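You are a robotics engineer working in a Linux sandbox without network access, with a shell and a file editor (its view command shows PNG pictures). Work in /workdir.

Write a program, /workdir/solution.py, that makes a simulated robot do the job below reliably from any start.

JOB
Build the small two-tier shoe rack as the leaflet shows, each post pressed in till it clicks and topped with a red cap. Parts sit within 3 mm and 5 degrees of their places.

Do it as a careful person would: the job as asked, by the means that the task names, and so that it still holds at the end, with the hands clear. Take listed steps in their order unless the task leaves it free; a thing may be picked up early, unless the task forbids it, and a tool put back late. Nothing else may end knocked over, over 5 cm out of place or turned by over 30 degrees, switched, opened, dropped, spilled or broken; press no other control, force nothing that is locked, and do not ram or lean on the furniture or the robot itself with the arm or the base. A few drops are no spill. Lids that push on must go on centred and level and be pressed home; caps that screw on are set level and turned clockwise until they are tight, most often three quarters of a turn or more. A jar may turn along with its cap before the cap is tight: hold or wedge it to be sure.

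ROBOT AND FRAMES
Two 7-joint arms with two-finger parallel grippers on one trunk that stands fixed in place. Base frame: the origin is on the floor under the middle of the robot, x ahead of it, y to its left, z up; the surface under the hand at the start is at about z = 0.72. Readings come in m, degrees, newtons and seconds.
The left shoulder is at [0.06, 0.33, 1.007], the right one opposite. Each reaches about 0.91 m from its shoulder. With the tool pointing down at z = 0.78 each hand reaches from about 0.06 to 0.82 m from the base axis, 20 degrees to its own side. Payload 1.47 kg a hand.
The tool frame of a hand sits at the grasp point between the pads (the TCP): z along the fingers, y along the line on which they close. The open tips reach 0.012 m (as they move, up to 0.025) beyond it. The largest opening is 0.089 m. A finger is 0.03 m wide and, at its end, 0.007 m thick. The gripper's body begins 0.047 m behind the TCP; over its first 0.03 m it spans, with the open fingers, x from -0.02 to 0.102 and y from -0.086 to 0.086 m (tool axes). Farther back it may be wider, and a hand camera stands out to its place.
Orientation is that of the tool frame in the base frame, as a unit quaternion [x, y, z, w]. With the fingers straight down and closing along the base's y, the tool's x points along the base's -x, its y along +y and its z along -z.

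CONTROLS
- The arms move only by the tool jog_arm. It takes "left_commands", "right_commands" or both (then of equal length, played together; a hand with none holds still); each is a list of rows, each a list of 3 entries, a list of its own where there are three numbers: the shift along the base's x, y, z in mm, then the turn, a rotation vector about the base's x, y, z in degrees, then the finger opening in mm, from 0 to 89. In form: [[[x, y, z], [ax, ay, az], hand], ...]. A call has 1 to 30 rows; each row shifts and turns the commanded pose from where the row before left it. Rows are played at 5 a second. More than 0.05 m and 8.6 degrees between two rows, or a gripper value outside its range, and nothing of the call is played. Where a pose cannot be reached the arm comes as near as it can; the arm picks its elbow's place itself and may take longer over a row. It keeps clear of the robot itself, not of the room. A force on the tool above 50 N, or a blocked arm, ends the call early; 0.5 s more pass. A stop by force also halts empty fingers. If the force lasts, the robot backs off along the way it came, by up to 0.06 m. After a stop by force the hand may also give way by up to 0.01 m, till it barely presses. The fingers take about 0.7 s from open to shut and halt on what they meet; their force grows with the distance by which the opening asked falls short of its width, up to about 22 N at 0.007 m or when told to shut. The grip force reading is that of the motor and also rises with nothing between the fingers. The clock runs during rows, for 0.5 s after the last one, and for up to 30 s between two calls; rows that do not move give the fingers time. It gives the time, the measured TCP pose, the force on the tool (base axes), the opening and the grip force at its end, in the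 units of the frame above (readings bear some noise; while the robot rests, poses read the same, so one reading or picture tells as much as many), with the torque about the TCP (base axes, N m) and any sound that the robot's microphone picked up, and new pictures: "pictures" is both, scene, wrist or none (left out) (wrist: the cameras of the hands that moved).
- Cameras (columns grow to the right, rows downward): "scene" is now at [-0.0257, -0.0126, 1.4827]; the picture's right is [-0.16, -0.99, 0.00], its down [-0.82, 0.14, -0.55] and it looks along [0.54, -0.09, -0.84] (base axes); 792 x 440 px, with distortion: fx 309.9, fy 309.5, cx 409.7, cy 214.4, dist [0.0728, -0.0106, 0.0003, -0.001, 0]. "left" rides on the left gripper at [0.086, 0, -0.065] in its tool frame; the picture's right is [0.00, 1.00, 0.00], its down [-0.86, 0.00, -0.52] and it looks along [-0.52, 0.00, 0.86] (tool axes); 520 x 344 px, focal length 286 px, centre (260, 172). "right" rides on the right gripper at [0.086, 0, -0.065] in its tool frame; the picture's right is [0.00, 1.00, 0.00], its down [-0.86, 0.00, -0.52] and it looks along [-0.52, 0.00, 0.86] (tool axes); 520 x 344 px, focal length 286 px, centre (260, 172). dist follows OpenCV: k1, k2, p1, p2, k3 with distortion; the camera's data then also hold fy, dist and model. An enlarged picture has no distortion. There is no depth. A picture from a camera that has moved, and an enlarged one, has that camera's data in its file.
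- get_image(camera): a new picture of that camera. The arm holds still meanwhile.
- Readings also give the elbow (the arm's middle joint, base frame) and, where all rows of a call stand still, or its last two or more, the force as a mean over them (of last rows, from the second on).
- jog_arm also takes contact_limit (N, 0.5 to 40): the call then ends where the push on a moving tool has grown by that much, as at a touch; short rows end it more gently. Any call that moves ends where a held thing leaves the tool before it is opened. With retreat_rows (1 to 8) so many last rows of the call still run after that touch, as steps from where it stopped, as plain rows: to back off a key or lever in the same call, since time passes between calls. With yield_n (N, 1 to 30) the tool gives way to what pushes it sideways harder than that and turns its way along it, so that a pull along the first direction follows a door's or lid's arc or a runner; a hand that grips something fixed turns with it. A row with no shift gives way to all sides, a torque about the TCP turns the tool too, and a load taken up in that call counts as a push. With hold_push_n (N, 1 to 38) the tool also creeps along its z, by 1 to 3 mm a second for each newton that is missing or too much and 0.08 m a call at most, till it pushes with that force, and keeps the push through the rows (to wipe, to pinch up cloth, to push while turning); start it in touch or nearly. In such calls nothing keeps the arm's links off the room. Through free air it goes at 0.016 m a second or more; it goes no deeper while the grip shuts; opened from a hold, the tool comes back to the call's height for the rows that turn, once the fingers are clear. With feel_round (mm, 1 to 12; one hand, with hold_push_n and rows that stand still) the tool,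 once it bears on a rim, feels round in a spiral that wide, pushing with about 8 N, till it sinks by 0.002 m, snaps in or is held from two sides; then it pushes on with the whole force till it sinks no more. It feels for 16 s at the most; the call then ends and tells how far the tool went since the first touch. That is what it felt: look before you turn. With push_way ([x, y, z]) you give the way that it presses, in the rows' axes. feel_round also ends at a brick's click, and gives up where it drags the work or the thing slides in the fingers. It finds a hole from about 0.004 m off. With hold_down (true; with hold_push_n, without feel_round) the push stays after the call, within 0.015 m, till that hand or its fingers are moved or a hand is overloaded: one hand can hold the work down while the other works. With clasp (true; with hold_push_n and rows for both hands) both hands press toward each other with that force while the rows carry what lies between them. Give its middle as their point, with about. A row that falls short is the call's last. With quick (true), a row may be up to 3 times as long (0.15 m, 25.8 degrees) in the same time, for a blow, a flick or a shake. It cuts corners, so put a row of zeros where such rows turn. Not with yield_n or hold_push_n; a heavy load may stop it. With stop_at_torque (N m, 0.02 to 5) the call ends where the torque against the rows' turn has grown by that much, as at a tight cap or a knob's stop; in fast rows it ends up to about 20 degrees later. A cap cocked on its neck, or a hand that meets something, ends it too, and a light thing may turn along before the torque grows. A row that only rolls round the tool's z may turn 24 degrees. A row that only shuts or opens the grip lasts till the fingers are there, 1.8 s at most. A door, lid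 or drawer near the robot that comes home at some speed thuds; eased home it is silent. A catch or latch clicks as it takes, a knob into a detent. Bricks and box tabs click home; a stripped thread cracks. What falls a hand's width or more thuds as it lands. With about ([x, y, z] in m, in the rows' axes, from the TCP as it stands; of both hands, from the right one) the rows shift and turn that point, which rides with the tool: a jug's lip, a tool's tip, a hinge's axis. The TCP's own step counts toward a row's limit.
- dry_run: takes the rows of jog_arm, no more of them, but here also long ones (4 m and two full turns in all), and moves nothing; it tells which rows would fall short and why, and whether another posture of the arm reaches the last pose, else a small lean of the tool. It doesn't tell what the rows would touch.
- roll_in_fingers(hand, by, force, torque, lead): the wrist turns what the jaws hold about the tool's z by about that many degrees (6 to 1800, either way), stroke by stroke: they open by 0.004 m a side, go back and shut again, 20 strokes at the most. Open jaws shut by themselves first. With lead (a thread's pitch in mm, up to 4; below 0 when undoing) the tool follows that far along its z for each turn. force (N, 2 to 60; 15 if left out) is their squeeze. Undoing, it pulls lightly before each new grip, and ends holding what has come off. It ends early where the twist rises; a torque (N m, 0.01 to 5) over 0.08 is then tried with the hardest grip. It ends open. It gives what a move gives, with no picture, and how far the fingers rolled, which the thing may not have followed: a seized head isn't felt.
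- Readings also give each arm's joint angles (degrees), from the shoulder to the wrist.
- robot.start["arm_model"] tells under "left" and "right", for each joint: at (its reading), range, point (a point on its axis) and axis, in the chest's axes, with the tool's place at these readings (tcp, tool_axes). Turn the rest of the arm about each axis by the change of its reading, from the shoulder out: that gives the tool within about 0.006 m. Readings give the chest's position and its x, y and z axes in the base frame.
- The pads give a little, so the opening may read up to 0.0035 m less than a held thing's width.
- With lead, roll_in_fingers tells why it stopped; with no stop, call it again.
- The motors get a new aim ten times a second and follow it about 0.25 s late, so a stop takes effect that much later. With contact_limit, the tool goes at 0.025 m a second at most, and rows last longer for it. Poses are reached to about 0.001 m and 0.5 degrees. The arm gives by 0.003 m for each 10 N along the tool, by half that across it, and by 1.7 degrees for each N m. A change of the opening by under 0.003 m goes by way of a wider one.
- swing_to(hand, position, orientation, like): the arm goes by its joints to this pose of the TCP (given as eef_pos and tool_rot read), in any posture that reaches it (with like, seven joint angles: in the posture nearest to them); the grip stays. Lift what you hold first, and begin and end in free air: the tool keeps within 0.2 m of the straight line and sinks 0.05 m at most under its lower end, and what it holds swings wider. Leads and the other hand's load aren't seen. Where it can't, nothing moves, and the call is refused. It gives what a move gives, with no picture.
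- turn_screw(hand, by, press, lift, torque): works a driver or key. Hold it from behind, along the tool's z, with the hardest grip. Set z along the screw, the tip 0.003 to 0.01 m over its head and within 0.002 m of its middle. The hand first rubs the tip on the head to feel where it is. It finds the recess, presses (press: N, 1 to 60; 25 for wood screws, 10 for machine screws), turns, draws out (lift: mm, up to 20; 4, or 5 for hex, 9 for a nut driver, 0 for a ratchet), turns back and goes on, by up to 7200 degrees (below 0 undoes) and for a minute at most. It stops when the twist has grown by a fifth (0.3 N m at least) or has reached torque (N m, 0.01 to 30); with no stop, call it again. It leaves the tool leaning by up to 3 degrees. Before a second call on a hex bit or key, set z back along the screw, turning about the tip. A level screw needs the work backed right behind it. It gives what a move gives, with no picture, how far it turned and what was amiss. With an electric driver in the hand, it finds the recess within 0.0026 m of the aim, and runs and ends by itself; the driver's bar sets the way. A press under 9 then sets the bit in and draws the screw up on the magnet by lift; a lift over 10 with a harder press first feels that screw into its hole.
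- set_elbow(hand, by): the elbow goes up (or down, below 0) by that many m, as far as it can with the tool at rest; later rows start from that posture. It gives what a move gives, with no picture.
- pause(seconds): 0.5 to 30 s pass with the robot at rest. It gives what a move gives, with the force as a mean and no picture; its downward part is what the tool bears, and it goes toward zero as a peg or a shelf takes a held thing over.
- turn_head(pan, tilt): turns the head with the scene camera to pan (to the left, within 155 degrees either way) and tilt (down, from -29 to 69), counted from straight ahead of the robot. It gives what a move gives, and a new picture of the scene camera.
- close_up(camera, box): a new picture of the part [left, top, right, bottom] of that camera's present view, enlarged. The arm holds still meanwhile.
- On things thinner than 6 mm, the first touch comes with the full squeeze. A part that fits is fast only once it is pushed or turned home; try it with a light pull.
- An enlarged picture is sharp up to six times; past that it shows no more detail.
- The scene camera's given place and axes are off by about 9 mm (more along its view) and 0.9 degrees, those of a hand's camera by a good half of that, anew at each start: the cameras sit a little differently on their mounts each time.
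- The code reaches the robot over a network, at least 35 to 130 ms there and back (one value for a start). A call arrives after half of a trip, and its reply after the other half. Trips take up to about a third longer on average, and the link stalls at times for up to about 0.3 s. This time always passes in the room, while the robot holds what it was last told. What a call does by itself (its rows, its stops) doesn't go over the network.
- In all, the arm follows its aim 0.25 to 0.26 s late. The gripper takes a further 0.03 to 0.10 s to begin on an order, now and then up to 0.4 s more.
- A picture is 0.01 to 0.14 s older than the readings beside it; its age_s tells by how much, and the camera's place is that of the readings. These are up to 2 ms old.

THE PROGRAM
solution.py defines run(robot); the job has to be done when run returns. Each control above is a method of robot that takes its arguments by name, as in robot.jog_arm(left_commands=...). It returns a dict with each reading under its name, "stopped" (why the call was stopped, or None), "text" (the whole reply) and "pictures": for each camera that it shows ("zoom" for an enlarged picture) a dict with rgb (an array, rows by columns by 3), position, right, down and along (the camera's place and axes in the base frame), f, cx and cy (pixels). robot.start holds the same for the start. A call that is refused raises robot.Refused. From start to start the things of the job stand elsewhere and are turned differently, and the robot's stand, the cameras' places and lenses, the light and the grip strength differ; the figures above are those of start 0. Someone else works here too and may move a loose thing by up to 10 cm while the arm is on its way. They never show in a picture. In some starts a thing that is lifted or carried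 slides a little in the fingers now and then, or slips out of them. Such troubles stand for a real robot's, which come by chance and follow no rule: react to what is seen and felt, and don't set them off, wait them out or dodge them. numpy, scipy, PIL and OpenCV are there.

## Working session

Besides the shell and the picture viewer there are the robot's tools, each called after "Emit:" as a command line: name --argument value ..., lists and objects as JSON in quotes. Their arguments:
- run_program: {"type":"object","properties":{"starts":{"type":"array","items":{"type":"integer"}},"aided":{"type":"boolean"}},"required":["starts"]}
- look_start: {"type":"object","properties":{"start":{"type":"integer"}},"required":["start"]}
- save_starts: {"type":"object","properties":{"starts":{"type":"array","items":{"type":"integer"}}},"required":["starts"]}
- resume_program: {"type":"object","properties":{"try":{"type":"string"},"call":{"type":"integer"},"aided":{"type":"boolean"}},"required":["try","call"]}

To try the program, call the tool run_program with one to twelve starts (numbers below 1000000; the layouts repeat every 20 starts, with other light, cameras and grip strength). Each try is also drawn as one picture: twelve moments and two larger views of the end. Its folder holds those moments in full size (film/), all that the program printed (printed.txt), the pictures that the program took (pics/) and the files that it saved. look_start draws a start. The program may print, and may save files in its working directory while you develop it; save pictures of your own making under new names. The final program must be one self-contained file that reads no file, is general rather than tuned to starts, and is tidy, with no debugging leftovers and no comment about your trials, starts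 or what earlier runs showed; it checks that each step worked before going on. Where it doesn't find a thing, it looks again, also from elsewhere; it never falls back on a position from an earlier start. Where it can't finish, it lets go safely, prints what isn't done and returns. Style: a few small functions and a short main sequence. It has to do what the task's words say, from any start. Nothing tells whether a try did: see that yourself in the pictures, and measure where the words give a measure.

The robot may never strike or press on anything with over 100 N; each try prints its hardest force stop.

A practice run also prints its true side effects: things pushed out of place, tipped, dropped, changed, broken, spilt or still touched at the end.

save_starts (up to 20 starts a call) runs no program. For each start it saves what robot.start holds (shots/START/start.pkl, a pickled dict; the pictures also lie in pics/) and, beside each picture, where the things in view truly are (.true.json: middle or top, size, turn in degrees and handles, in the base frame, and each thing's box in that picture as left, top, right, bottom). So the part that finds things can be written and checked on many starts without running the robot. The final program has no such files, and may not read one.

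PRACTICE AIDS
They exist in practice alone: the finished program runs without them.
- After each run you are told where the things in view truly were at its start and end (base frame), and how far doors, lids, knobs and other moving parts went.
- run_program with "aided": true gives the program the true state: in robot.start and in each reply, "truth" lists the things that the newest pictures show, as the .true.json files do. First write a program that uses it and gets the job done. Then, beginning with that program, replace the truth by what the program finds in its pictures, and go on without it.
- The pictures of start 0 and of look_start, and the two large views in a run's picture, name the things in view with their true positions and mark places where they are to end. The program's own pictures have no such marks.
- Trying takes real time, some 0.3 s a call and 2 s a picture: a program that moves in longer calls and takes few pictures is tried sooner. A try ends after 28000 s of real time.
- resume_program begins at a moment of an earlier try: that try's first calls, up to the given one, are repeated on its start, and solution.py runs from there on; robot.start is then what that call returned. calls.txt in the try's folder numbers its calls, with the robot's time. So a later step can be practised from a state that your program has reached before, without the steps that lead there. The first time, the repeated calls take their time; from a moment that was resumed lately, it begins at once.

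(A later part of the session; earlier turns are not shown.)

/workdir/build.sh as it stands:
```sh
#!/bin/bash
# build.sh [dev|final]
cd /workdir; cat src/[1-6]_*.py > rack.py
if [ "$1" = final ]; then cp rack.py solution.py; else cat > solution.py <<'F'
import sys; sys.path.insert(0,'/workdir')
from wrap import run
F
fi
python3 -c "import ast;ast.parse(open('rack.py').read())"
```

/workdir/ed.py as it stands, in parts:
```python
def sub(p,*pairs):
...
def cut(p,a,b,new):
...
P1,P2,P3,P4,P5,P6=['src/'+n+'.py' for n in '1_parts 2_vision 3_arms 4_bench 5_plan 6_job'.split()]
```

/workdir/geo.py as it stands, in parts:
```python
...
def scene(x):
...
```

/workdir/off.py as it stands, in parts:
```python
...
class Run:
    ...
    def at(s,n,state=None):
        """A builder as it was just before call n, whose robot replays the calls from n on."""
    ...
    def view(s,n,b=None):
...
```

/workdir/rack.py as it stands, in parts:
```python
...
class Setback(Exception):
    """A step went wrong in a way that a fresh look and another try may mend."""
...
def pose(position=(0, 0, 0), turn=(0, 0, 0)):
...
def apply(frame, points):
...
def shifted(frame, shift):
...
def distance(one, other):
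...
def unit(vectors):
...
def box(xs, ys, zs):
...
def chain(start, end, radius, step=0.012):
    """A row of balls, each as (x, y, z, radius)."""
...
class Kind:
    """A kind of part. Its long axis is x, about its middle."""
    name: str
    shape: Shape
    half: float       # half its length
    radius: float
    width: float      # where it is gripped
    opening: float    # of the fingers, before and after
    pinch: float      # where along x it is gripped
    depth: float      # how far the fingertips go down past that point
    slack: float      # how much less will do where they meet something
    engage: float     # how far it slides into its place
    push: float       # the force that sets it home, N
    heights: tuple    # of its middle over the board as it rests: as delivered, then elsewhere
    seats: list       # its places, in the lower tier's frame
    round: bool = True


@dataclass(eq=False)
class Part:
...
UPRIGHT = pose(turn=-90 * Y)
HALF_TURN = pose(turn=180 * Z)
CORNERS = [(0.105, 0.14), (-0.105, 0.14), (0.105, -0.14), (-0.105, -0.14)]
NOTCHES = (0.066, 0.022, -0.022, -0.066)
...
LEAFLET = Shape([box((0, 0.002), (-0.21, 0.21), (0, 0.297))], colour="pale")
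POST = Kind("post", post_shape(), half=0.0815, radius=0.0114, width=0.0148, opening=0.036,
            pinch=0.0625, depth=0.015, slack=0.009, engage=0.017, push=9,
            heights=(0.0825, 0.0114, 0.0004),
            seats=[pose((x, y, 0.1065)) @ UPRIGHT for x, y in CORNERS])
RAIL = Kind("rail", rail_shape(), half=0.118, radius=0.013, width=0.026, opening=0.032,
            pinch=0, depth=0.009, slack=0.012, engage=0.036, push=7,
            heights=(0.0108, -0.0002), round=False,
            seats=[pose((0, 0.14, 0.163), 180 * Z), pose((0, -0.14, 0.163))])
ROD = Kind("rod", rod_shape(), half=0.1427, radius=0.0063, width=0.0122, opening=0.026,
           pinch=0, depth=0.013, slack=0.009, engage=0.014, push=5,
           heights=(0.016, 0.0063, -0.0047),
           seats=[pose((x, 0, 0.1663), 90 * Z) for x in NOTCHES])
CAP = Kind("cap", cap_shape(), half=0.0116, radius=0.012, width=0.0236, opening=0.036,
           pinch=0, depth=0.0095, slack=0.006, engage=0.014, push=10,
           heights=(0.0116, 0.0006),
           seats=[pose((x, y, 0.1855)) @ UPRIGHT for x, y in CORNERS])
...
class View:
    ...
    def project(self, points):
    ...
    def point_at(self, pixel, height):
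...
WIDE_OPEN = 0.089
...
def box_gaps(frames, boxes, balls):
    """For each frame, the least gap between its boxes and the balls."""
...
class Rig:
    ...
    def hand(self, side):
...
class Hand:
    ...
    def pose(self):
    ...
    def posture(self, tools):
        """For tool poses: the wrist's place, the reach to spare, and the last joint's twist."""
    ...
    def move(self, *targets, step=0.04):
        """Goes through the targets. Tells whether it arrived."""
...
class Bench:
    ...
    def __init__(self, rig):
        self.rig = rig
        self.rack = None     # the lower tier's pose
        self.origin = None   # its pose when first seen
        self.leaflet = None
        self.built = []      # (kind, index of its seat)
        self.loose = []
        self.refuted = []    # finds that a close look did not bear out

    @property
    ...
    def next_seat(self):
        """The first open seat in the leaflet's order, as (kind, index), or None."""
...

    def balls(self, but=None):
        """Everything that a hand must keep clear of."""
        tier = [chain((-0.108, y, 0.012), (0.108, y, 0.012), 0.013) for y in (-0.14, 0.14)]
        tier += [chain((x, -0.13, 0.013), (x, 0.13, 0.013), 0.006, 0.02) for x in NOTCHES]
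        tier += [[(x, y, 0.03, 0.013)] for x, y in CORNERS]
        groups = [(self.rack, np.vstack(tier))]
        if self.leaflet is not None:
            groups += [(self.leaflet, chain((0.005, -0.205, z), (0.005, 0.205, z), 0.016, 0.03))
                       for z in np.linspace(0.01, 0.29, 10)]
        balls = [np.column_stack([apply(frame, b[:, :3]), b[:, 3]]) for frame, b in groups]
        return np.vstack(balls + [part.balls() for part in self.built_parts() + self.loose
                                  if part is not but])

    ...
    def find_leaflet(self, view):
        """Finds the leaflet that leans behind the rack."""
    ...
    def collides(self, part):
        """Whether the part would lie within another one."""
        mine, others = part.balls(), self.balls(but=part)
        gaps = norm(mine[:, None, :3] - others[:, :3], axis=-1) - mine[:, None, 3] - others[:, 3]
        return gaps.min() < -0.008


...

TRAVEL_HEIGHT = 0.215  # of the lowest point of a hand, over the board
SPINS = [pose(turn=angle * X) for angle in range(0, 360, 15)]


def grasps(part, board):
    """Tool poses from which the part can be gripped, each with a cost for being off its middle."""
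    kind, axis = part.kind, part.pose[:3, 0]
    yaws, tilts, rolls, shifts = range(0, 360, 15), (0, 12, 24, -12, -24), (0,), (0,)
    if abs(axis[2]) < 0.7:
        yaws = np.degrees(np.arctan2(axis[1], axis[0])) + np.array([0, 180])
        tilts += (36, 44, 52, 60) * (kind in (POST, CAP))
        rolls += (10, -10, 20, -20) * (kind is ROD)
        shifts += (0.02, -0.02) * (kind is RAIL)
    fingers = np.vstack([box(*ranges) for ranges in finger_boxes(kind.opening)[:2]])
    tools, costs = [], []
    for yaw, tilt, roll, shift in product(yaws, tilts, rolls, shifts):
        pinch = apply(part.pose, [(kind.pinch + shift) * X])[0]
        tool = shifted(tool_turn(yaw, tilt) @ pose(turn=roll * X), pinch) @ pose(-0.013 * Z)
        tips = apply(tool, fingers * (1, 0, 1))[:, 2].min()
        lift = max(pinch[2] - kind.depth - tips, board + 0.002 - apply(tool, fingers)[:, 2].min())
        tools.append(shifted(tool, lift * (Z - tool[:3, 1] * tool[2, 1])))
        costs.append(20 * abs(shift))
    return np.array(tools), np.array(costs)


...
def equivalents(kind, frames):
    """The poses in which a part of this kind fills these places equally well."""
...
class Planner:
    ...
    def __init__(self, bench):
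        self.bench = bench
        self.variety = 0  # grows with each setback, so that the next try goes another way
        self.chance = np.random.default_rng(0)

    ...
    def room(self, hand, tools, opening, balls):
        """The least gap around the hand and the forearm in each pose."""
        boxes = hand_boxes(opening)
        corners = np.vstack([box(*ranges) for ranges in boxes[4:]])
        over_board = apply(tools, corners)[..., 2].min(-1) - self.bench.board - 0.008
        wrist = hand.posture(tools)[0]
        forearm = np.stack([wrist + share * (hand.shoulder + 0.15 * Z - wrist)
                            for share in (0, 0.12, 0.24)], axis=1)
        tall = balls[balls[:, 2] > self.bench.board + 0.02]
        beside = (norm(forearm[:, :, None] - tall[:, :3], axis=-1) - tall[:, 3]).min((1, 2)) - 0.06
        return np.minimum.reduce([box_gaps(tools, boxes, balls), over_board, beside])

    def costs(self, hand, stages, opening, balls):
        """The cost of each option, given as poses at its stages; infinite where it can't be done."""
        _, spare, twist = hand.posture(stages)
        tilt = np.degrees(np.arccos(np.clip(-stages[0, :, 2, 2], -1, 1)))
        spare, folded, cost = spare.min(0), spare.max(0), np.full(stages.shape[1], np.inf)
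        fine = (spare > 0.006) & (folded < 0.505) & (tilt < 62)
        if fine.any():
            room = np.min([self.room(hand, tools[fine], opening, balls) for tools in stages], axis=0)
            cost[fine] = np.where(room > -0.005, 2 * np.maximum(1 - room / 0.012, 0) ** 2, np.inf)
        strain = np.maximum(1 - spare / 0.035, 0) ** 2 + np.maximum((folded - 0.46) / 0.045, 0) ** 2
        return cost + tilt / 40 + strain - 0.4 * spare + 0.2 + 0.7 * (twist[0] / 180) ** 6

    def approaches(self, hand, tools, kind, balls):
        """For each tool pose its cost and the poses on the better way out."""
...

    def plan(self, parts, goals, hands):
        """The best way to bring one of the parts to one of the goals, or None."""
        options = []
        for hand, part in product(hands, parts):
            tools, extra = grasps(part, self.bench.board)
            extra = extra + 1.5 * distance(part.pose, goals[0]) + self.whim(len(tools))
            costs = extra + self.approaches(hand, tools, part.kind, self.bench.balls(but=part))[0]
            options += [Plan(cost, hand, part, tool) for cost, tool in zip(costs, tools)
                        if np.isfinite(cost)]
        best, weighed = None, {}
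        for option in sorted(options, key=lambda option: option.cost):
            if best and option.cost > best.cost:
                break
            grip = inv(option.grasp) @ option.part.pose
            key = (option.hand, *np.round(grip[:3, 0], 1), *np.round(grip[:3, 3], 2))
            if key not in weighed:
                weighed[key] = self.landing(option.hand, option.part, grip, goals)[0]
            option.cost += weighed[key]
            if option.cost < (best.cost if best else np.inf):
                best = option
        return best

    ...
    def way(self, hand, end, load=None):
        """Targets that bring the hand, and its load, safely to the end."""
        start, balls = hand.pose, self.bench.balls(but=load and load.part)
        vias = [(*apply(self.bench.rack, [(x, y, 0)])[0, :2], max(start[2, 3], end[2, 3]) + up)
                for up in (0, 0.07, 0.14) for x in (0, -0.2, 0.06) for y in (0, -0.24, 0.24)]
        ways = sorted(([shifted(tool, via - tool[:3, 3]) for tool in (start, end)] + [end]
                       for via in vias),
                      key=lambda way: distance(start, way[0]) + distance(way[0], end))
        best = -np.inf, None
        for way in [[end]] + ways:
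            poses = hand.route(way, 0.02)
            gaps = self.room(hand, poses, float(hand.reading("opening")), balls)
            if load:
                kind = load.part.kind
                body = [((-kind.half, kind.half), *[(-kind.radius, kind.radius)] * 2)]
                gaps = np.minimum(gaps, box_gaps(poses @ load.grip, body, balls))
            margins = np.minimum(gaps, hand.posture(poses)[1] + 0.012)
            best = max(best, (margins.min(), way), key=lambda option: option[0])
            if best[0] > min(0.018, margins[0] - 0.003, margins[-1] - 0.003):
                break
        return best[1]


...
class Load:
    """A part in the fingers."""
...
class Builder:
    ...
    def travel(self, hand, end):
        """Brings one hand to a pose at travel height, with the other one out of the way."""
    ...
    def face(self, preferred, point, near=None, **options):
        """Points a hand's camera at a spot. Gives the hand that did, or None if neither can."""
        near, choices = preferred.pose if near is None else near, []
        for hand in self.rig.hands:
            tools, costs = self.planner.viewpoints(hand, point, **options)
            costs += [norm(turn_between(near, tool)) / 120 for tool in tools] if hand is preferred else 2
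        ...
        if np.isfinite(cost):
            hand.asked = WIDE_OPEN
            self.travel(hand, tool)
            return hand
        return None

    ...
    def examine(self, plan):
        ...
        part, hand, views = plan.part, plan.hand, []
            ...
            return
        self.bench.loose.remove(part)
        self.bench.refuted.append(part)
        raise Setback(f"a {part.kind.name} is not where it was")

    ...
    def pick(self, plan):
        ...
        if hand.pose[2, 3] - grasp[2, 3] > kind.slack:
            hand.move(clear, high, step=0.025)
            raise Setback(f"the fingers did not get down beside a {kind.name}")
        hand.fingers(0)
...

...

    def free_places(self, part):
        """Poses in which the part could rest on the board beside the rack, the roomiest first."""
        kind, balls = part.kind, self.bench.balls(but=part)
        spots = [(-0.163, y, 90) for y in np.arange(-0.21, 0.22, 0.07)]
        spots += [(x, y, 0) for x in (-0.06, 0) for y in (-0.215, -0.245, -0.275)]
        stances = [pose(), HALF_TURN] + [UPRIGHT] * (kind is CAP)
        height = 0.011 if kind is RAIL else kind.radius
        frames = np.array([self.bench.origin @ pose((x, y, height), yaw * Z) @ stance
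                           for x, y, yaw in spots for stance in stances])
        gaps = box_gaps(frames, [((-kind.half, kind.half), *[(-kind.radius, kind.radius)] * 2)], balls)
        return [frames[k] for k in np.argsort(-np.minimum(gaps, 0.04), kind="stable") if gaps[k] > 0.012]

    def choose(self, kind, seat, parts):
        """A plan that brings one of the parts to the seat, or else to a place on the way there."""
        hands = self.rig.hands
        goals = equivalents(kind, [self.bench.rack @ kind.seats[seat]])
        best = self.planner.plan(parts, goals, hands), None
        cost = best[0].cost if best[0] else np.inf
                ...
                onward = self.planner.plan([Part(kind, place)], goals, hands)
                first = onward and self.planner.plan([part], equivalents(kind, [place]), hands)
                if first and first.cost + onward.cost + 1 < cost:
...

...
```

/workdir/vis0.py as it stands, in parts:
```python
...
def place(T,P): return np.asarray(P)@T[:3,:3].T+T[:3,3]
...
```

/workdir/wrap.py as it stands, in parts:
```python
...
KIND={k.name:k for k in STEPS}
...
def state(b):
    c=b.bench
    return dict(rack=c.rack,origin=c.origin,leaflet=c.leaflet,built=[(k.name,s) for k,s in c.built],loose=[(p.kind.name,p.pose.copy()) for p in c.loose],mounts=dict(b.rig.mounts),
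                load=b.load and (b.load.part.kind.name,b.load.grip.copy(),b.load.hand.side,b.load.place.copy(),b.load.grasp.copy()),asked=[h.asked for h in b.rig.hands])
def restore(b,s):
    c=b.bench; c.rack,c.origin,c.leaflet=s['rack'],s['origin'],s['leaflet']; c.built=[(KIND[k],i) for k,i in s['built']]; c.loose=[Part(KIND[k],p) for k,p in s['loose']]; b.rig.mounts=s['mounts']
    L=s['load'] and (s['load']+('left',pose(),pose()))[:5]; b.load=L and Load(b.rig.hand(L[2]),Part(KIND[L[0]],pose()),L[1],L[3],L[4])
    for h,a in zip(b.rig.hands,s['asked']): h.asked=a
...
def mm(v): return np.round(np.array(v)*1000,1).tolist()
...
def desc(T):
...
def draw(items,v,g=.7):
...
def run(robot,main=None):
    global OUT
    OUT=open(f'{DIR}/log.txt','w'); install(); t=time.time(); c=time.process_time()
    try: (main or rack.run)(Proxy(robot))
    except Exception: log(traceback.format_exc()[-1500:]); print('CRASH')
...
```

```bash
cd /workdir; grep -v 's close_up$\|s jog_arm$' runs/017_start28/calls.txt | head -40; wc -l runs/017_start28/calls.txt; ls runs/017_start28/pics | grep json | tail -75 | tr '\n' ' '
```

```text
2 5.7 s swing_to
4 10.6 s swing_to
5 11.8 s turn_head
21 39.9 s swing_to
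34 66.8 s swing_to
44 96.4 s swing_to
79 152.4 s swing_to
451 639.7 s swing_to
468 676.3 s swing_to
503 735.7 s swing_to
519 762.6 s swing_to
564 826.6 s swing_to
708 runs/017_start28/calls.txt
523_zoom.json 524_zoom.json 526_zoom.json 528_zoom.json 536_zoom.json 541_zoom.json 542_zoom.json 543_zoom.json 546_zoom.json 551_zoom.json 552_zoom.json 553_zoom.json 556_zoom.json 559_zoom.json 560_zoom.json 561_zoom.json 563_zoom.json 565_zoom.json 574_zoom.json 581_zoom.json 582_zoom.json 583_zoom.json 596_zoom.json 597_zoom.json 599_zoom.json 601_zoom.json 608_zoom.json 615_zoom.json 616_zoom.json 617_zoom.json 619_zoom.json 621_zoom.json 628_zoom.json 633_zoom.json 634_zoom.json 635_zoom.json 637_zoom.json 639_zoom.json 647_zoom.json 652_zoom.json 653_zoom.json 654_zoom.json 656_zoom.json 658_zoom.json 665_zoom.json 670_zoom.json 671_zoom.json 672_zoom.json 674_zoom.json 676_zoom.json 684_zoom.json 689_zoom.json 690_zoom.json 691_zoom.json 693_zoom.json 695_zoom.json 702_zoom.json 707_zoom.json 708_zoom.json 709_zoom.json 711_zoom.json 713_zoom.json 721_zoom.json 726_zoom.json 727_zoom.json 728_zoom.json 730_zoom.json 732_zoom.json 739_zoom.json 744_zoom.json 745_zoom.json 746_zoom.json 748_zoom.json 750_zoom.json 758_zoom.json 
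```

View /workdir/runs/017_start28/film.png

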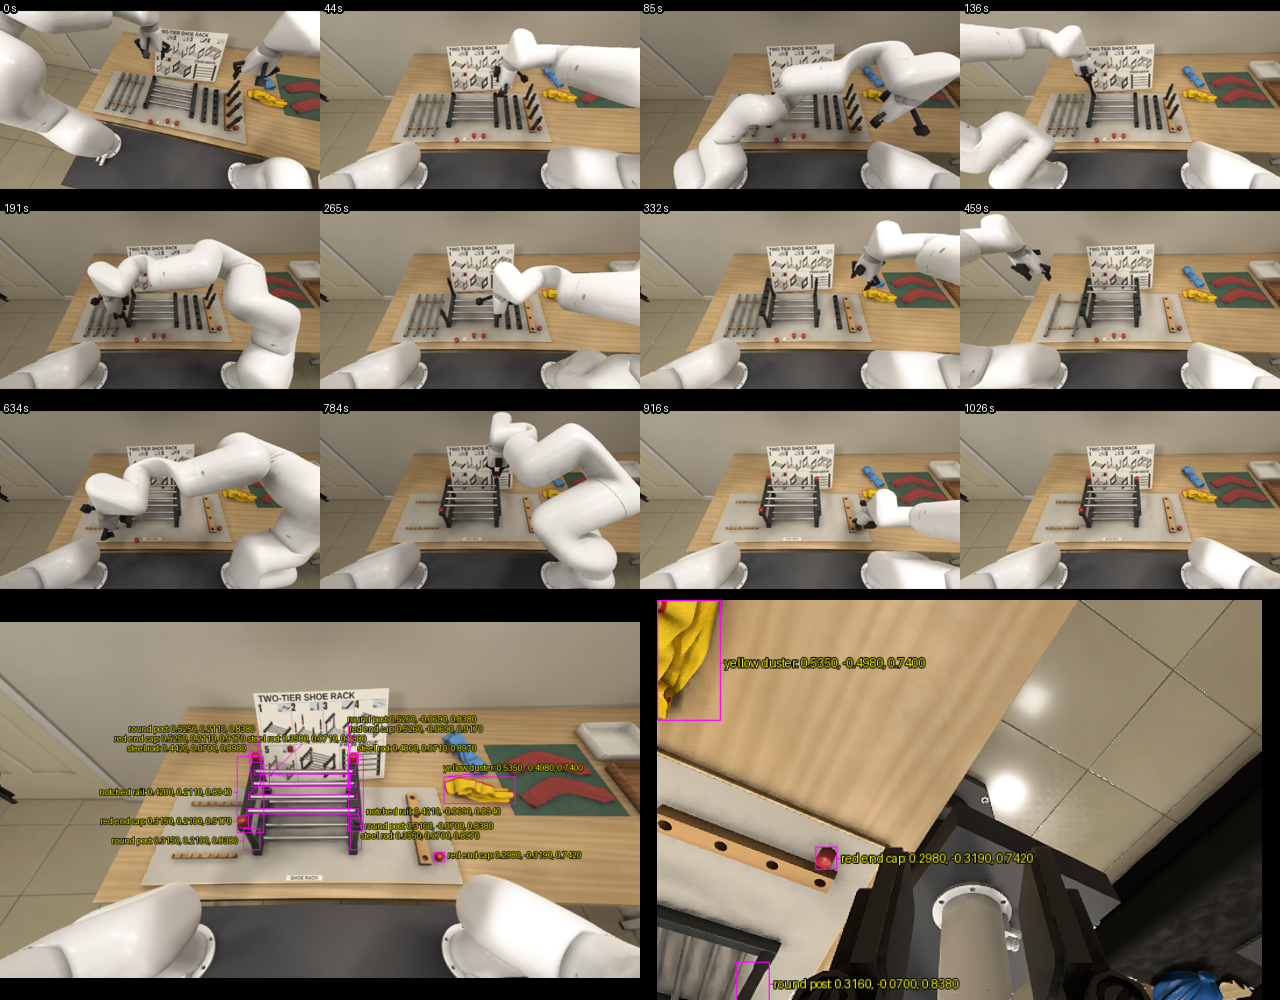

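```bash
cd /workdir; ./build.sh dev; grep -h leaflet runs/01[1-8]*/log.txt | head; cat > t10.py <<'F'
from off import *
import json,glob
R=Run('018_start25')
n=35; b=R.at(n); v=R.view(n,b); B=b.bench; B.rack=R.C[n+1][3]['rack']; b.rig.mounts=R.C[n+1][3]['mounts']; v.pose=v.given@b.rig.mounts['scene']
print(desc(B.leaflet)); 
im=draw([(LEAFLET,B.leaflet)],v); B.find_leaflet(v); print(desc(B.leaflet))
for x in (-.09,.09):
  for y in (.216,.366):
    p=v.project(apply(B.rack,[(-0.03+x,y,0.016)]))[0]; cv2.circle(im,tuple(p.astype(int)),2,(0,0,255),-1)
cv2.imwrite('m.jpg',cv2.resize(im,None,fx=2,fy=2))
for s in range(20):
    t=json.load(open(glob.glob(f'/workdir/shots/{s}/pics/*scene.true.json')[0]))['things']
    c=[x for x in t if 'tier' in x['name']][0]['centre']
    print(s,[(mm(np.array(x['centre'])-c),x['yaw'],x['size']) for x in t if 'leaflet' in x['name']],[(mm(np.array(x['centre'])-c),x['yaw']) for x in t if 'rail' in x['name']])
F
python3 t10.py
```

```text
  7   11   leaflet [546, -441, 720] az-12.2 el-30 0.24
 16   29   leaflet [576, -294, 721] az-5.2 el-25 0.24
 25   46   leaflet [570, -316, 720] az-10.9 el-26 0.24
 34   65   leaflet [546, -440, 720] az-12.5 el-31 0.27
 43   82   leaflet [576, -294, 721] az-4.7 el-22 0.23
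 52   99   leaflet [546, -439, 720] az-13.3 el-31 0.23
 61  115   leaflet [577, -295, 720] az-4.4 el-23 0.25
 70  133   leaflet [546, -440, 720] az-12.6 el-31 0.25
 79  152   leaflet [576, -294, 721] az-4.6 el-23 0.24
  7   12   leaflet [697, -24, 722] az-2.1 el-23 0.13
[665, 22, 722] az0.9 el-28
 35    0   leaflet [668, 32, 724] az0.4 el-29 0.22
[668, 32, 724] az0.4 el-29
0 [] [([-88.0, -439.0, -10.0], 85.0), ([44.0, -302.0, -10.0], 92.0)]
1 [] [([-74.0, -213.0, -10.0], 81.0), ([-10.0, -275.0, -10.0], 90.0)]
2 [] [([8.0, -267.0, -10.0], 90.0), ([40.0, -397.0, -10.0], -85.0)]
3 [] [([-69.0, -424.0, -10.0], 84.0), ([-10.0, -275.0, -10.0], 90.0)]
4 [] [([-87.0, -410.0, -10.0], 84.0), ([-10.0, -275.0, -10.0], 90.0)]
5 [] [([-10.0, -210.0, -10.0], -90.0), ([155.0, -275.0, -11.0], 79.0)]
6 [] [([-10.0, -210.0, -10.0], -90.0), ([67.0, -440.0, -10.0], -96.0)]
7 [] [([-10.0, -210.0, -10.0], -90.0), ([49.0, -297.0, -10.0], 89.0)]
8 [([263.0, -50.0, 101.0], -86.0, [0.42, 0.193, 0.265])] [([-10.0, -210.0, -10.0], -90.0), ([-10.0, -275.0, -10.0], 90.0)]
9 [] [([116.0, -248.0, -10.0], 92.0), ([113.0, -300.0, -10.0], 87.0)]
10 [] [([-10.0, -210.0, -10.0], -90.0), ([-67.0, -274.0, -10.0], -100.0)]
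11 [] [([-10.0, -210.0, -10.0], -90.0), ([54.0, -261.0, -10.0], -91.0)]
12 [] [([-10.0, -210.0, -10.0], -90.0), ([-10.0, -275.0, -10.0], 90.0)]
13 [] [([-10.0, -210.0, -10.0], -90.0), ([-77.0, -415.0, -10.0], -76.0)]
14 [] [([-10.0, -210.0, -10.0], -90.0), ([109.0, -268.0, -10.0], 95.0)]
15 [] [([-10.0, -210.0, -10.0], -90.0), ([-10.0, -275.0, -10.0], 90.0)]
16 [] [([-10.0, -210.0, -10.0], -90.0), ([-10.0, -275.0, -10.0], 90.0)]
17 [] [([-10.0, -210.0, -10.0], -90.0), ([113.0, -279.0, -10.0], 83.0)]
18 [] [([-10.0, -210.0, -10.0], -90.0), ([147.0, -298.0, -11.0], -85.0)]
19 [] [([-9.0, -269.0, -10.0], 93.0), ([-71.0, -403.0, -10.0], -85.0)]
```

View /workdir/m.jpg

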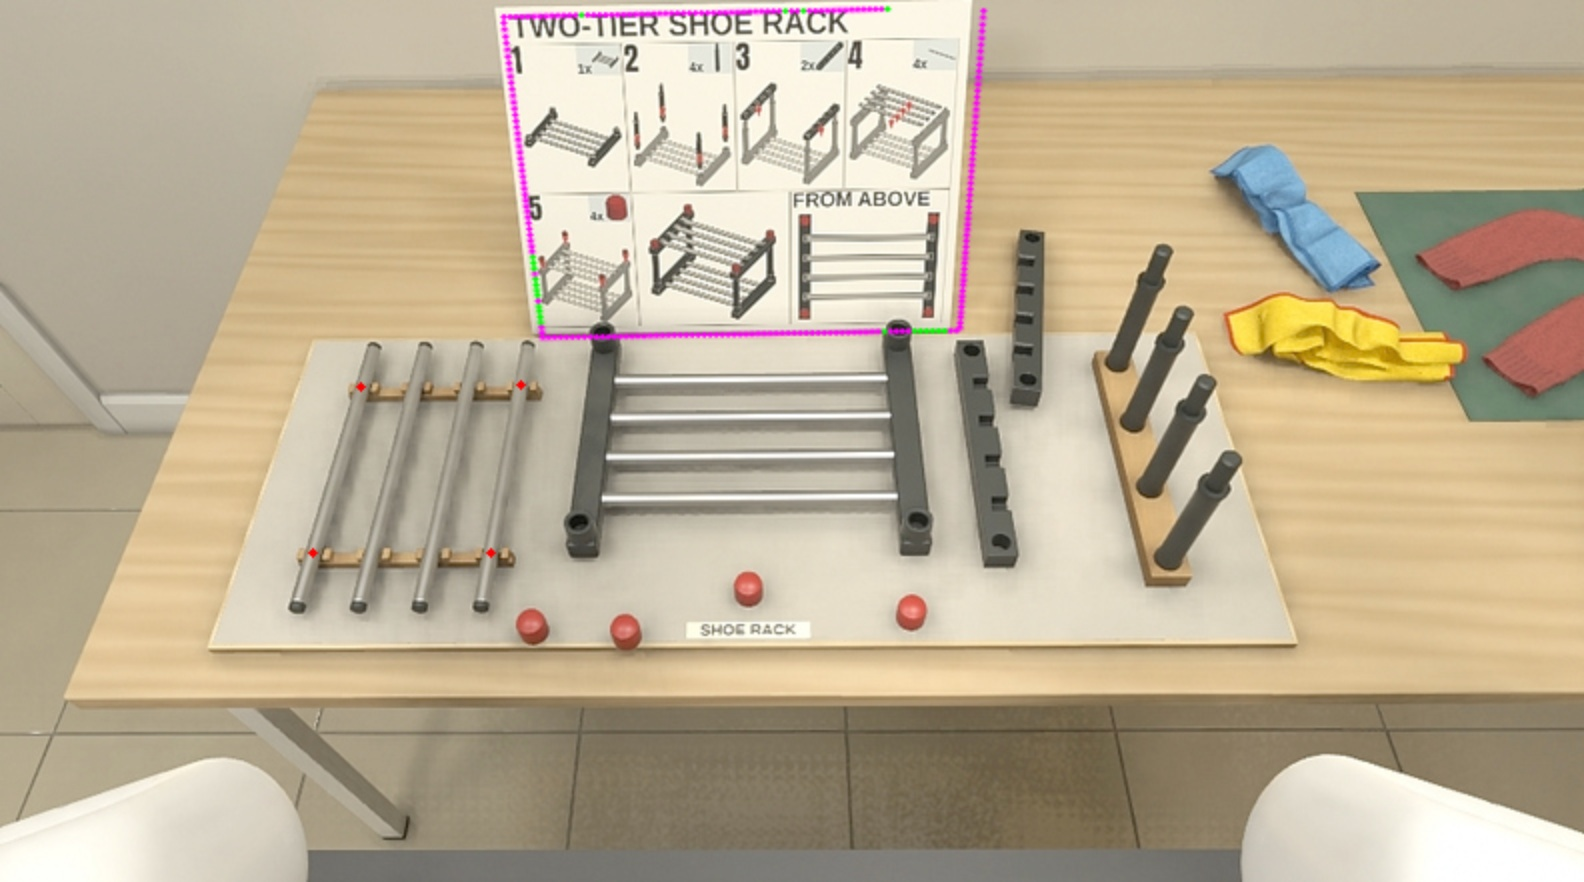

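```bash
cd /workdir; cat ed.py; python3 - <<'F'
from ed import *
sub(P1,('''    round: bool = True
''','''    round: bool = True
    holder: list = field(default_factory=list)  # the stand it comes in, as balls about its foot
'''),
('''            seats=[pose((x, y, 0.1065)) @ UPRIGHT for x, y in CORNERS])''','''            seats=[pose((x, y, 0.1065)) @ UPRIGHT for x, y in CORNERS],
            holder=[chain((-0.03, y, 0.009), (0.03, y, 0.009), 0.009) for y in (-0.007, 0.007)])'''),
('''           seats=[pose((x, 0, 0.1663), 90 * Z) for x in NOTCHES])''','''           seats=[pose((x, 0, 0.1663), 90 * Z) for x in NOTCHES],
           holder=[chain((x, -0.018, 0.008), (x, 0.018, 0.008), 0.008) for x in (-0.09, 0.09)])'''))
sub(P4,('''        self.refuted = []    # finds that a close look did not bear out
''','''        self.taken = []      # parts as they lay when they were picked up
        self.refuted = []    # finds that a close look did not bear out
'''),
('''    def balls(self, but=None):
        """Everything that a hand must keep clear of."""
''','''    def holders(self):
        """The stands that parts have been seen in, each as a frame and balls."""
        return [(shifted(self.origin, (part.pose - self.origin)[:3, 3] * (1, 1, 0)), balls)
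                for part in self.loose + self.taken for balls in part.kind.holder
                if abs(part.pose[2, 3] - self.board - part.kind.heights[0]) < 0.004]

    def balls(self, but=None, holders=True):
        """Everything that a hand must keep clear of."""
'''),
("        groups = [(self.rack, np.vstack(tier))]\n","        groups = [(self.rack, np.vstack(tier))] + (self.holders() if holders else [])\n"),
("self.balls(but=part)\n        gaps","self.balls(but=part, holders=False)\n        gaps"))
sub(P5,('''TRAVEL_HEIGHT = 0.215  # of the lowest point of a hand, over the board
''','''TRAVEL_HEIGHT = 0.215  # of the lowest point of a hand, over the board
ROBOT_FRONT = 0.13     # how far the trunk and the arms' bases stand out
'''),
('''        self.variety = 0  # grows''','''        self.balked = []  # tool poses at which the fingers met something unknown
        self.variety = 0  # grows'''),
('''        corners = np.vstack([box(*ranges) for ranges in boxes[4:]])
        over_board = apply(tools, corners)[..., 2].min(-1) - self.bench.board - 0.008
''','''        nearest = apply(tools, np.vstack([box(*ranges) for ranges in boxes[4:]])).min(-2)
        over_board, ahead = nearest[:, 2] - self.bench.board - 0.008, nearest[:, 0] - ROBOT_FRONT
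'''),
("[box_gaps(tools, boxes, balls), over_board, beside]","[box_gaps(tools, boxes, balls), over_board, ahead, beside]"),
('''        return cost + tilt / 40 + strain - 0.4''','''        other_arm = norm(stages[0, :, :2, 3] - hand.shoulder[:2] * (1, -1), axis=-1)
        strain += np.maximum((0.3 - other_arm) / 0.06, 0) ** 2
        return cost + tilt / 40 + strain - 0.4'''),
('''            costs = extra + self.approaches(''','''            for balked in self.balked:
                extra += 2 * (distance(balked, part.pose) < 0.09) * (tools[:, :3, 1] @ balked[:3, 1]) ** 4
            costs = extra + self.approaches('''))
sub(P6,('''            hand.move(clear, high, step=0.025)
            raise Setback(f"the fingers did not''','''            self.planner.balked.append(grasp)
            hand.move(clear, high, step=0.025)
            raise Setback(f"the fingers did not'''),
('''        self.bench.loose.remove(part)
        self.load = Load(''','''        self.bench.loose.remove(part)
        self.bench.taken.append(Part(kind, part.pose))
        self.load = Load('''),
('''            hand.asked = WIDE_OPEN
            self.travel(hand, tool)
''','''            hand.asked = WIDE_OPEN
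            with suppress(Setback):  # a picture from short of that pose may do as well
                self.travel(hand, tool)
'''))
s=open('wrap.py').read()
s=s.replace("mounts=dict(b.rig.mounts),","mounts=dict(b.rig.mounts),taken=[(p.kind.name,p.pose.copy()) for p in c.taken],")
s=s.replace("b.rig.mounts=s['mounts']\n","b.rig.mounts=s['mounts']; c.taken=[Part(KIND[k],p) for k,p in s.get('taken',[])]\n")
open('wrap.py','w').write(s)
F
./build.sh dev; ls -d runs/01[1-8]*/calls.pkl | tr '\n' ' '
```

```text
def sub(p,*pairs):
    p='/workdir/'+p; s=open(p).read()
    for a,b in pairs:
        assert a in s,(p,a); s=s.replace(a,b)
    open(p,'w').write(s)
def cut(p,a,b,new):
    p='/workdir/'+p; s=open(p).read(); i=s.index(a); j=s.index(b,i) if b else len(s); open(p,'w').write(s[:i]+new+s[j:])
P1,P2,P3,P4,P5,P6=['src/'+n+'.py' for n in '1_parts 2_vision 3_arms 4_bench 5_plan 6_job'.split()]
runs/011_start1/calls.pkl runs/011_start18/calls.pkl runs/011_start5/calls.pkl runs/011_start9/calls.pkl runs/012_start9/calls.pkl runs/013_start9/calls.pkl runs/014_start1/calls.pkl runs/015_start2/calls.pkl runs/015_start3/calls.pkl runs/015_start4/calls.pkl runs/015_start9/calls.pkl runs/016_start10/calls.pkl runs/016_start11/calls.pkl runs/016_start12/calls.pkl runs/016_start13/calls.pkl runs/016_start14/calls.pkl runs/016_start15/calls.pkl runs/016_start16/calls.pkl runs/016_start17/calls.pkl runs/016_start19/calls.pkl runs/016_start6/calls.pkl runs/016_start7/calls.pkl runs/016_start8/calls.pkl runs/018_start20/calls.pkl runs/018_start25/calls.pkl runs/018_start28/calls.pkl 
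```

```bash
cd /workdir; kill -- -$(cat /tmp/bash_jobs.1000/93521ef956e3/pid); python3 - <<'F'
s=open('mc.py').read()
a=s.index('RUNS={}'); b=s.index('CASES=')
s=s[:a]+'''if not os.path.exists('states.pkl'):
    S={}
    for f in sorted(glob.glob('runs/*/calls.pkl')):
        lay=int(f.split('/')[1].split('start')[1])%20; taken={}; mine={}
        try: C=pickle.load(open(f,'rb'))
        except Exception: continue
        for c in C:
            s=c[3]
            if not s or s['rack'] is None or s.get('origin') is None: continue
            for k,p in s['loose']:
                if k in('post','rod'): taken[k,round(p[0,3]/.035),round(p[1,3]/.035)]=(k,p)
            if not s['load'] and len(s['loose'])==14-len(s['built']) and s['leaflet'] is not None: mine.setdefault(len(s['built']),dict(s,taken=list(taken.values())))
        if len(mine)>=max(10,len(S.get(lay,(0,{}))[1])): S[lay]=(C[0][2],mine)
    pickle.dump(S,open('states.pkl','wb'))
RUNS=pickle.load(open('states.pkl','rb'))
def bench_at(entry,count):
    if count not in entry[1]: return None
    class Rb: start=entry[0]
    b=Builder(Rb); restore(b,entry[1][count]); return b
'''+s[b:]
open('mc.py','w').write(s)
F
time timeout 500 python3 mc.py rail 4; python3 -c "
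import pickle; S=pickle.load(open('/workdir/states.pkl','rb')); print({k:len(v[1]) for k,v in S.items()})"
```

```text
rail 72 fail 2 via 1 noview 0 max t 3.2 cost90 2.52
   (5, 353, 4, inf, 21, [226.7, -243.9, 0.1], -4, 3.2, 1.5)
   (9, 552, 4, inf, 37, [48.4, -306.6, 11.0], 0, 9.2, 0.2)
{0: 15, 5: 15, 1: 15, 18: 15, 3: 15, 4: 15, 9: 15, 11: 15, 12: 15, 13: 15, 14: 15, 15: 15, 16: 15, 17: 15, 19: 15, 6: 15, 7: 15, 8: 15}
real	0m19.476s
user	0m28.260s
sys	0m1.843s
```

```bash
cd /workdir; python3 cl.py 018_start28 535 539; cat > t10.py <<'F'
from off import *
R=Run('018_start28')
def hole(n):
    b=R.at(n); v=R.view(n,b); g=v.light['dark']; return v
v1,v2=hole(527),hole(529)
def tri(p,q):
    A=np.zeros((3,3)); y=np.zeros(3)
    for v,px in((v1,p),(v2,q)):
        s=v.size[0]/520; r=unit(v.point_at(np.array(px)*s,0.7)-v.pose[:3,3]); M=np.eye(3)-np.outer(r,r); A+=M; y+=M@v.pose[:3,3]
    return mm(np.linalg.solve(A,y))
print(tri((125,197),(229,257)),tri((77,244),(244,294)),tri((177,244),(278,246)))
F
python3 t10.py; grep -B6 -A3 'not in the fingers' runs/011_start5/log.txt runs/016_start12/log.txt runs/011_start9/log.txt | grep -v 'survey\|review' | cut -c6-200
```

```text
535 [(1,[-0.2,0.2,0.3])],[298.9,-318.6,787.7],[1.0,0.8,-0.3],[0.01,0.01,-0.05],0.0363,''
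537 [(11,[0.0,0.0,-30.0]),4],[298.6,-319.4,765.3],[-2.5,-0.9,3.6],[0.09,0.07,0.08],0.0363,''
538 [(1,[0.0,0.0,1.0])],[298.3,-319.2,766.6],[0.4,0.4,-0.3],[-0.02,-0.03,-0.02],0.0363,''
539 [(9,[0.1,0.7,202.8])],[297.4,-318.7,967.9],[-0.2,0.7,-0.5],[-0.01,0.0,-0.04],0.0363,''
[290.6, -275.0, 748.8] [273.4, -258.3, 747.3] [274.7, -291.8, 749.4]
011_start5/log.txt-173  248   set True [0.9, -0.2, 0.7] F[-2.5, -0.4, 7.2] conf 0.78 err[-0.0, -0.4, -0.7] rack [0.3, 0.4]
011_start5/log.txt-181  261 PICK rail 0 right 1.38 [509, -189, 742] az-179.9 el-0 yaw180 tilt-0  look 0.95 err[-0.5, 0.6, -0.3] y-90
011_start5/log.txt-192  277   ! jog_arm heard: thud
011_start5/log.txt:192  277 SETBACK a rail is not in the fingers
011_start5/log.txt-193  278   ! jog_arm stopped in row 3 (right hand): the held thing left the tool; the commanded pose is now the measured one
011_start5/log.txt-193  278     short right [234.2, 385.3, -71.6] 54.0 J[13,-7,0,123,0,64,19]

011_start5/log.txt-212  304   picked last 0.93 0.0259 J[10,0,8,116,0,64,17]
011_start5/log.txt-216  307   held 0.95 0.93 slid [-0.5, -0.0, 0.4] -0.4 err[-0.3, 0.6, -0.6] y-90 yaw180 tilt0 J[40,48,15,47,-12,86,51]
011_start5/log.txt-226  323     short right [0.5, 0.2, -6.4] 0.6 J[40,47,15,50,-11,84,51]
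011_start5/log.txt-229  325   set True [-1.3, -0.5, -0.5] F[-0.4, -0.7, 6.1] conf 0.95 err[-0.4, 0.5, -0.2] y-90 rack [0.4, 0.3]
011_start5/log.txt-233  332 PICK rail 1 right 0.90 [675, -254, 741] az-10.5 el-4 yaw170 tilt-0  look 0.83 err[-0.4, 0.6, 0.3] y79 t5
011_start5/log.txt-241  346   ! jog_arm heard: thud | stopped in row 7 (right hand): the held thing left the tool; the commanded pose is now the measured one
011_start5/log.txt:241  346 SETBACK a rail is not in the fingers

016_start12/log.txt-185  270   held 0.94 0.91 slid [-0.0, 0.2, 0.7] -0.5 err[0.4, 0.6, -0.4] y-90 yaw180 tilt-0 J[34,30,28,79,-14,75,62]
016_start12/log.txt-199  288   set True [-0.2, 0.1, -0.5] F[0.6, -1.3, 7.2] conf 0.94 err[-0.8, -0.7, -0.2] y-90 rack [-0.0, 0.4]
016_start12/log.txt-203  294 PICK rail 1 right 0.50 [410, -255, 741] az0.2 el0 yaw180 tilt-0  look 0.97 err[-0.4, -0.1, -0.5] y90
016_start12/log.txt-214  310   picked last 0.96 0.0258 J[10,-22,2,138,1,64,11]
016_start12/log.txt-215  312   ! jog_arm heard: thud | stopped in row 4 (right hand): the held thing left the tool; the commanded pose is now the measured one
016_start12/log.txt-215  312     short right [-4.6, -54.1, -0.8] 0.5 J[14,-16,9,133,2,63,21]
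016_start12/log.txt:215  312 SETBACK a rail is not in the fingers

016_start12/log.txt-415  584   set True [0.1, -0.2, 0.2] F[-1.2, 1.2, 9.8] conf 0.84 err[-0.4, -0.7, -0.4] rack [0.2, 0.3]
016_start12/log.txt-419  591 PICK cap 1 left 0.97 [224, -22, 743] el90 yaw105 tilt-0  look 0.99 err[-0.2, -0.2, 0.6]
016_start12/log.txt-430  607   picked last 0.99 0.0238 J[25,-20,36,133,13,64,-22]
016_start12/log.txt-434  610   held 0.33 1.00 slid [0.6, -0.0, -0.1] 0.0 err[0.5, 0.4, -0.1] yaw180 tilt0 J[4,-37,26,146,16,69,20]
016_start12/log.txt-448  627   set True [-0.2, -0.4, 0.0] F[-1.7, 2.1, 10.5] conf 0.69 err[-0.5, -0.4, -0.4] rack [0.2, 1.1]
016_start12/log.txt-453  638 PICK cap 2 right 1.12 [227, -209, 743] el90 yaw195 tilt-0  look 1.00 err[-0.4, -0.0, 0.7]
016_start12/log.txt:465  656 SETBACK a cap is not in the fingers

011_start9/log.txt-329  578 SETBACK the rod cannot be brought to its place as it is held
011_start9/log.txt-334  592   ! jog_arm heard: thud
011_start9/log.txt-334  592     short left [4.4, -1.4, -0.4] 0.4 J[0,31,-1,74,0,75,-1]
011_start9/log.txt:334  592 SETBACK a rod is not in the fingers
011_start9/log.txt-334  592    rod 0 left 1.36 [591, 337, 747] az-0.1 el0 yaw180 tilt-0  look 0.38 err[0.6, 1.1, -0.2] y0
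```

```bash
cd /workdir; python3 - <<'F'
from ed import *
sub(P1,("for y in (-0.007, 0.007)]","for y in (-0.008, 0.008)]"))
cut(P5,'def grasps(','    fingers = np','''def grasps(part, board, rough):
    """Tool poses from which the part can be gripped, each with a cost for being off its middle.

    Rough ones do only for moving it to a better place.
    """
    kind, axis = part.kind, part.pose[:3, 0]
    yaws, tilts, rolls, shifts = range(0, 360, 15), (0, 12, 24, -12, -24), (0,), (0,)
    if abs(axis[2]) < 0.7:
        yaws = np.degrees(np.arctan2(axis[1], axis[0])) + np.array([0, 180])
        rolls += (10, -10, 20, -20) * (kind is ROD)
        shifts += (0.02, -0.02) * (kind is RAIL)
        shifts += (0.045, -0.045, 0.07, -0.07, 0.09, -0.09) * (rough and kind in (RAIL, ROD))
        shifts += (-0.04, -0.07, -0.1) * (rough and kind is POST)
    if axis[2] < 0.7 and kind in (POST, CAP) or rough:
        tilts += (36, 44, 52, 60)
''')
sub(P5,("def plan(self, parts, goals, hands):","def plan(self, parts, goals, hands, rough=False):"),
("grasps(part, self.bench.board)","grasps(part, self.bench.board, rough)"))
sub(P6,("self.planner.plan([part], equivalents(kind, [place]), hands)","self.planner.plan([part], equivalents(kind, [place]), hands, True)"))
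F
./build.sh dev; time timeout 560 python3 mc.py rail 12
```

```text
rail 216 fail 4 via 11 noview 0 max t 18.7 cost90 3.08
   (4, 310, 4, inf, 61, [-15.1, -379.0, 10.9], -1, 2.1, 0.3)
   (9, 552, 4, inf, 37, [48.4, -306.6, 11.0], 0, 8.2, 0.2)
   (9, 555, 4, inf, 19, [145.5, -297.3, 0.0], 2, 14.0, 0.2)
   (15, 854, 4, inf, 84, [5.1, -240.2, 10.8], -1, 2.0, 8.3)
real	1m27.004s
user	2m31.189s
sys	0m6.495s
```

```bash
cd /workdir; python3 - <<'F'
s=open('mc.py').read()
s=s.replace("    t=time.time()\n","    if os.environ.get('GET'): return b,p\n    t=time.time()\n")
open('mc.py','w').write(s)
F
cat > t11.py <<'F'
import os,sys; os.environ['GET']='1'
from mc import *
for a in eval(sys.argv[1]):
    b,p=job(a); B=b.bench; P=b.planner; k=p.kind; print(a,[(q.kind.name[0],mm(q.pose[:2,3]-B.origin[:2,3])) for q in B.loose if q.kind is not ROD],B.next_seat())
    tools,_=grasps(p,B.board,True); balls=B.balls(but=p)
    for h in b.rig.hands:
        c=P.approaches(h,tools,k,balls)[0]; r=P.room(h,tools,k.opening,balls); print('  ',h.side,np.isfinite(c).sum(),'of',len(c),'best',c.min().round(2),'room',mm(r.max()),'spare',mm(h.posture(tools)[1].max()))
    B.loose.remove(p); goals=equivalents(k,[B.rack@k.seats[B.next_seat()[1]]])
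    for pl in B.__class__ and b.free_places(p)[:10]:
        o=P.plan([Part(k,pl)],goals,b.rig.hands); f=P.plan([p],equivalents(k,[pl]),b.rig.hands,True)
        print('     ',mm(pl[:2,3]-B.origin[:2,3]),desc(pl).split(']')[1],o and round(o.cost,1),f and round(f.cost,1))
F
python3 t11.py "[('rail',4,310),('rail',9,552),('rail',9,555),('rail',15,854)]"
```

```text
('rail', 4, 310) [('r', [-8.5, -274.9]), ('r', [-15.1, -379.0]), ('c', [35.8, -208.4]), ('c', [-174.7, 24.7]), ('c', [-193.4, -130.7]), ('c', [-118.5, 179.0])] (rail, 0)
   left 0 of 162 best inf room -5.0 spare 74.6
   right 2 of 162 best 5.71 room -5.0 spare 521.1
('rail', 9, 552) [('r', [48.4, -306.6]), ('r', [116.6, -248.0]), ('c', [-160.1, -86.3]), ('c', [-166.5, 79.1]), ('c', [-174.2, -173.5]), ('c', [-183.7, 177.1])] (rail, 0)
   left 5 of 162 best 4.75 room 7.0 spare 20.6
   right 100 of 162 best 0.87 room 7.0 spare 338.8
('rail', 9, 555) [('r', [145.5, -297.3]), ('r', [116.6, -248.0]), ('c', [-160.1, -86.3]), ('c', [-166.5, 79.1]), ('c', [-174.2, -173.5]), ('c', [-183.7, 177.1])] (rail, 0)
   left 0 of 162 best inf room 9.7 spare -31.6
   right 70 of 162 best 1.04 room 10.9 spare 251.3
('rail', 15, 854) [('r', [-9.9, -210.1]), ('r', [5.1, -240.2]), ('c', [-187.7, 80.6]), ('c', [-190.0, -274.9]), ('c', [-123.6, 183.6]), ('c', [-181.6, 175.5])] (rail, 0)
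   left 0 of 162 best inf room -5.1 spare 249.4
   right 0 of 162 best inf room -5.1 spare 438.0
      [-0.2, -275.0]  az-0.1 el-0 1.0 None
      [-0.2, -275.0]  az179.9 el0 0.9 None
      [-163.1, -69.9]  az89.9 el0 0.6 None
      [-163.1, -69.9]  az-90.1 el-0 0.8 None
```

```bash
cd /workdir; python3 - <<'F'
from ed import *
cut(P6,'    def free_places(','    def choose(','''    def free_places(self, part):
        """Poses in which the part could rest on the board, roomy ones near the rack first."""
        kind, origin = part.kind, self.bench.origin
        spots = box(np.arange(-0.18, 0.1, 0.0175), np.arange(-0.35, 0.36, 0.035), (kind.radius,))
        frames = np.array([pose(spot, yaw * Z) for spot in spots for yaw in (0, 90)])
        ends = apply(frames, [-kind.half * X, kind.half * X])[..., 0]
        frames = origin @ frames[(ends.min(1) > -0.2) & (ends.max(1) < 0.125)]
        gaps = box_gaps(frames, kind.bulk, self.bench.balls(but=part))
        remote = norm(frames[:, :2, 3] - apply(origin, [-0.16 * X])[0, :2], axis=1)
        places = []
        for k in np.argsort(0.05 * remote - np.minimum(gaps, 0.03)):
            if gaps[k] > 0.012 and len(places) < 5 and all(distance(frames[k], p) > 0.1 for p in places):
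                places.append(frames[k])
        stances = [pose(), HALF_TURN] + [UPRIGHT] * (kind is CAP)
        return [place @ stance for place in places for stance in stances]

''')
sub(P1,('''as balls about its foot
''','''as balls about its foot

    @property
    def bulk(self):
        """A box round it, as its x, y and z ranges."""
        return [((-self.half, self.half), *[(-self.radius, self.radius)] * 2)]
'''))
sub(P5,('''                kind = load.part.kind
                body = [((-kind.half, kind.half), *[(-kind.radius, kind.radius)] * 2)]
                gaps = np.minimum(gaps, box_gaps(poses @ load.grip, body, balls))
''','''                gaps = np.minimum(gaps, box_gaps(poses @ load.grip, load.part.kind.bulk, balls))
'''))
F
./build.sh dev; python3 t11.py "[('rail',4,310),('rail',9,555)]"; time timeout 500 python3 mc.py cap 6
```

```text
('rail', 4, 310) [('r', [-8.5, -274.9]), ('r', [-15.1, -379.0]), ('c', [35.8, -208.4]), ('c', [-174.7, 24.7]), ('c', [-193.4, -130.7]), ('c', [-118.5, 179.0])] (rail, 0)
   left 0 of 162 best inf room -5.0 spare 74.6
   right 2 of 162 best 5.71 room -5.0 spare 521.1
('rail', 9, 555) [('r', [145.5, -297.3]), ('r', [116.6, -248.0]), ('c', [-160.1, -86.3]), ('c', [-166.5, 79.1]), ('c', [-174.2, -173.5]), ('c', [-183.7, 177.1])] (rail, 0)
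   left 0 of 162 best inf room 9.7 spare -31.6
   right 70 of 162 best 1.04 room 10.9 spare 251.3
      [-39.8, -210.0]  az0.0 el-0 2.6 2.4
      [-39.8, -210.0]  az-180.0 el0 3.5 2.2
cap 108 fail 1 via 0 noview 0 max t 33.3 cost90 3.36
   (14, 803, 13, inf, 44, [129.9, 160.9, 12.2], -72, 5.5, 25.2)
real	3m9.224s
user	5m35.615s
sys	0m21.534s
```

```bash
cd /workdir; (export SHOW=8; timeout 270 python3 mc.py lpost 2; timeout 270 python3 mc.py rod 2) 2>&1
```

```text
lpost 36 fail 1 via 20 noview 0 max t 7.0 cost90 4.19
   (12, 701, 0, inf, 61, [20.2, -312.3, 11.4], -1, 3.0, 1.4)
rod 36 fail 0 via 0 noview 0 max t 35.4 cost90 1.98
```

```bash
cd /workdir; ls runs/018_start20 | grep look | tr '\n' ' '; python3 mont.py m.jpg 2 700 1 runs/018_start20/dbg_206_look0.jpg runs/018_start20/dbg_206_look1.jpg runs/018_start28/dbg_042_look0.jpg runs/018_start28/dbg_042_look1.jpg
```

```text
dbg_042_look0.jpg dbg_042_look1.jpg dbg_075_look0.jpg dbg_075_look1.jpg dbg_108_look0.jpg dbg_108_look1.jpg dbg_138_look0.jpg dbg_138_look1.jpg dbg_175_look0.jpg dbg_175_look1.jpg dbg_206_look0.jpg dbg_206_look1.jpg dbg_243_look0.jpg dbg_243_look1.jpg dbg_275_look0.jpg dbg_275_look1.jpg dbg_307_look0.jpg dbg_307_look1.jpg dbg_337_look0.jpg dbg_337_look1.jpg dbg_374_look0.jpg dbg_374_look1.jpg dbg_405_look0.jpg dbg_405_look1.jpg dbg_421_look0.jpg dbg_421_look1.jpg dbg_454_look0.jpg dbg_454_look1.jpg dbg_487_look0.jpg dbg_487_look1.jpg 
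```

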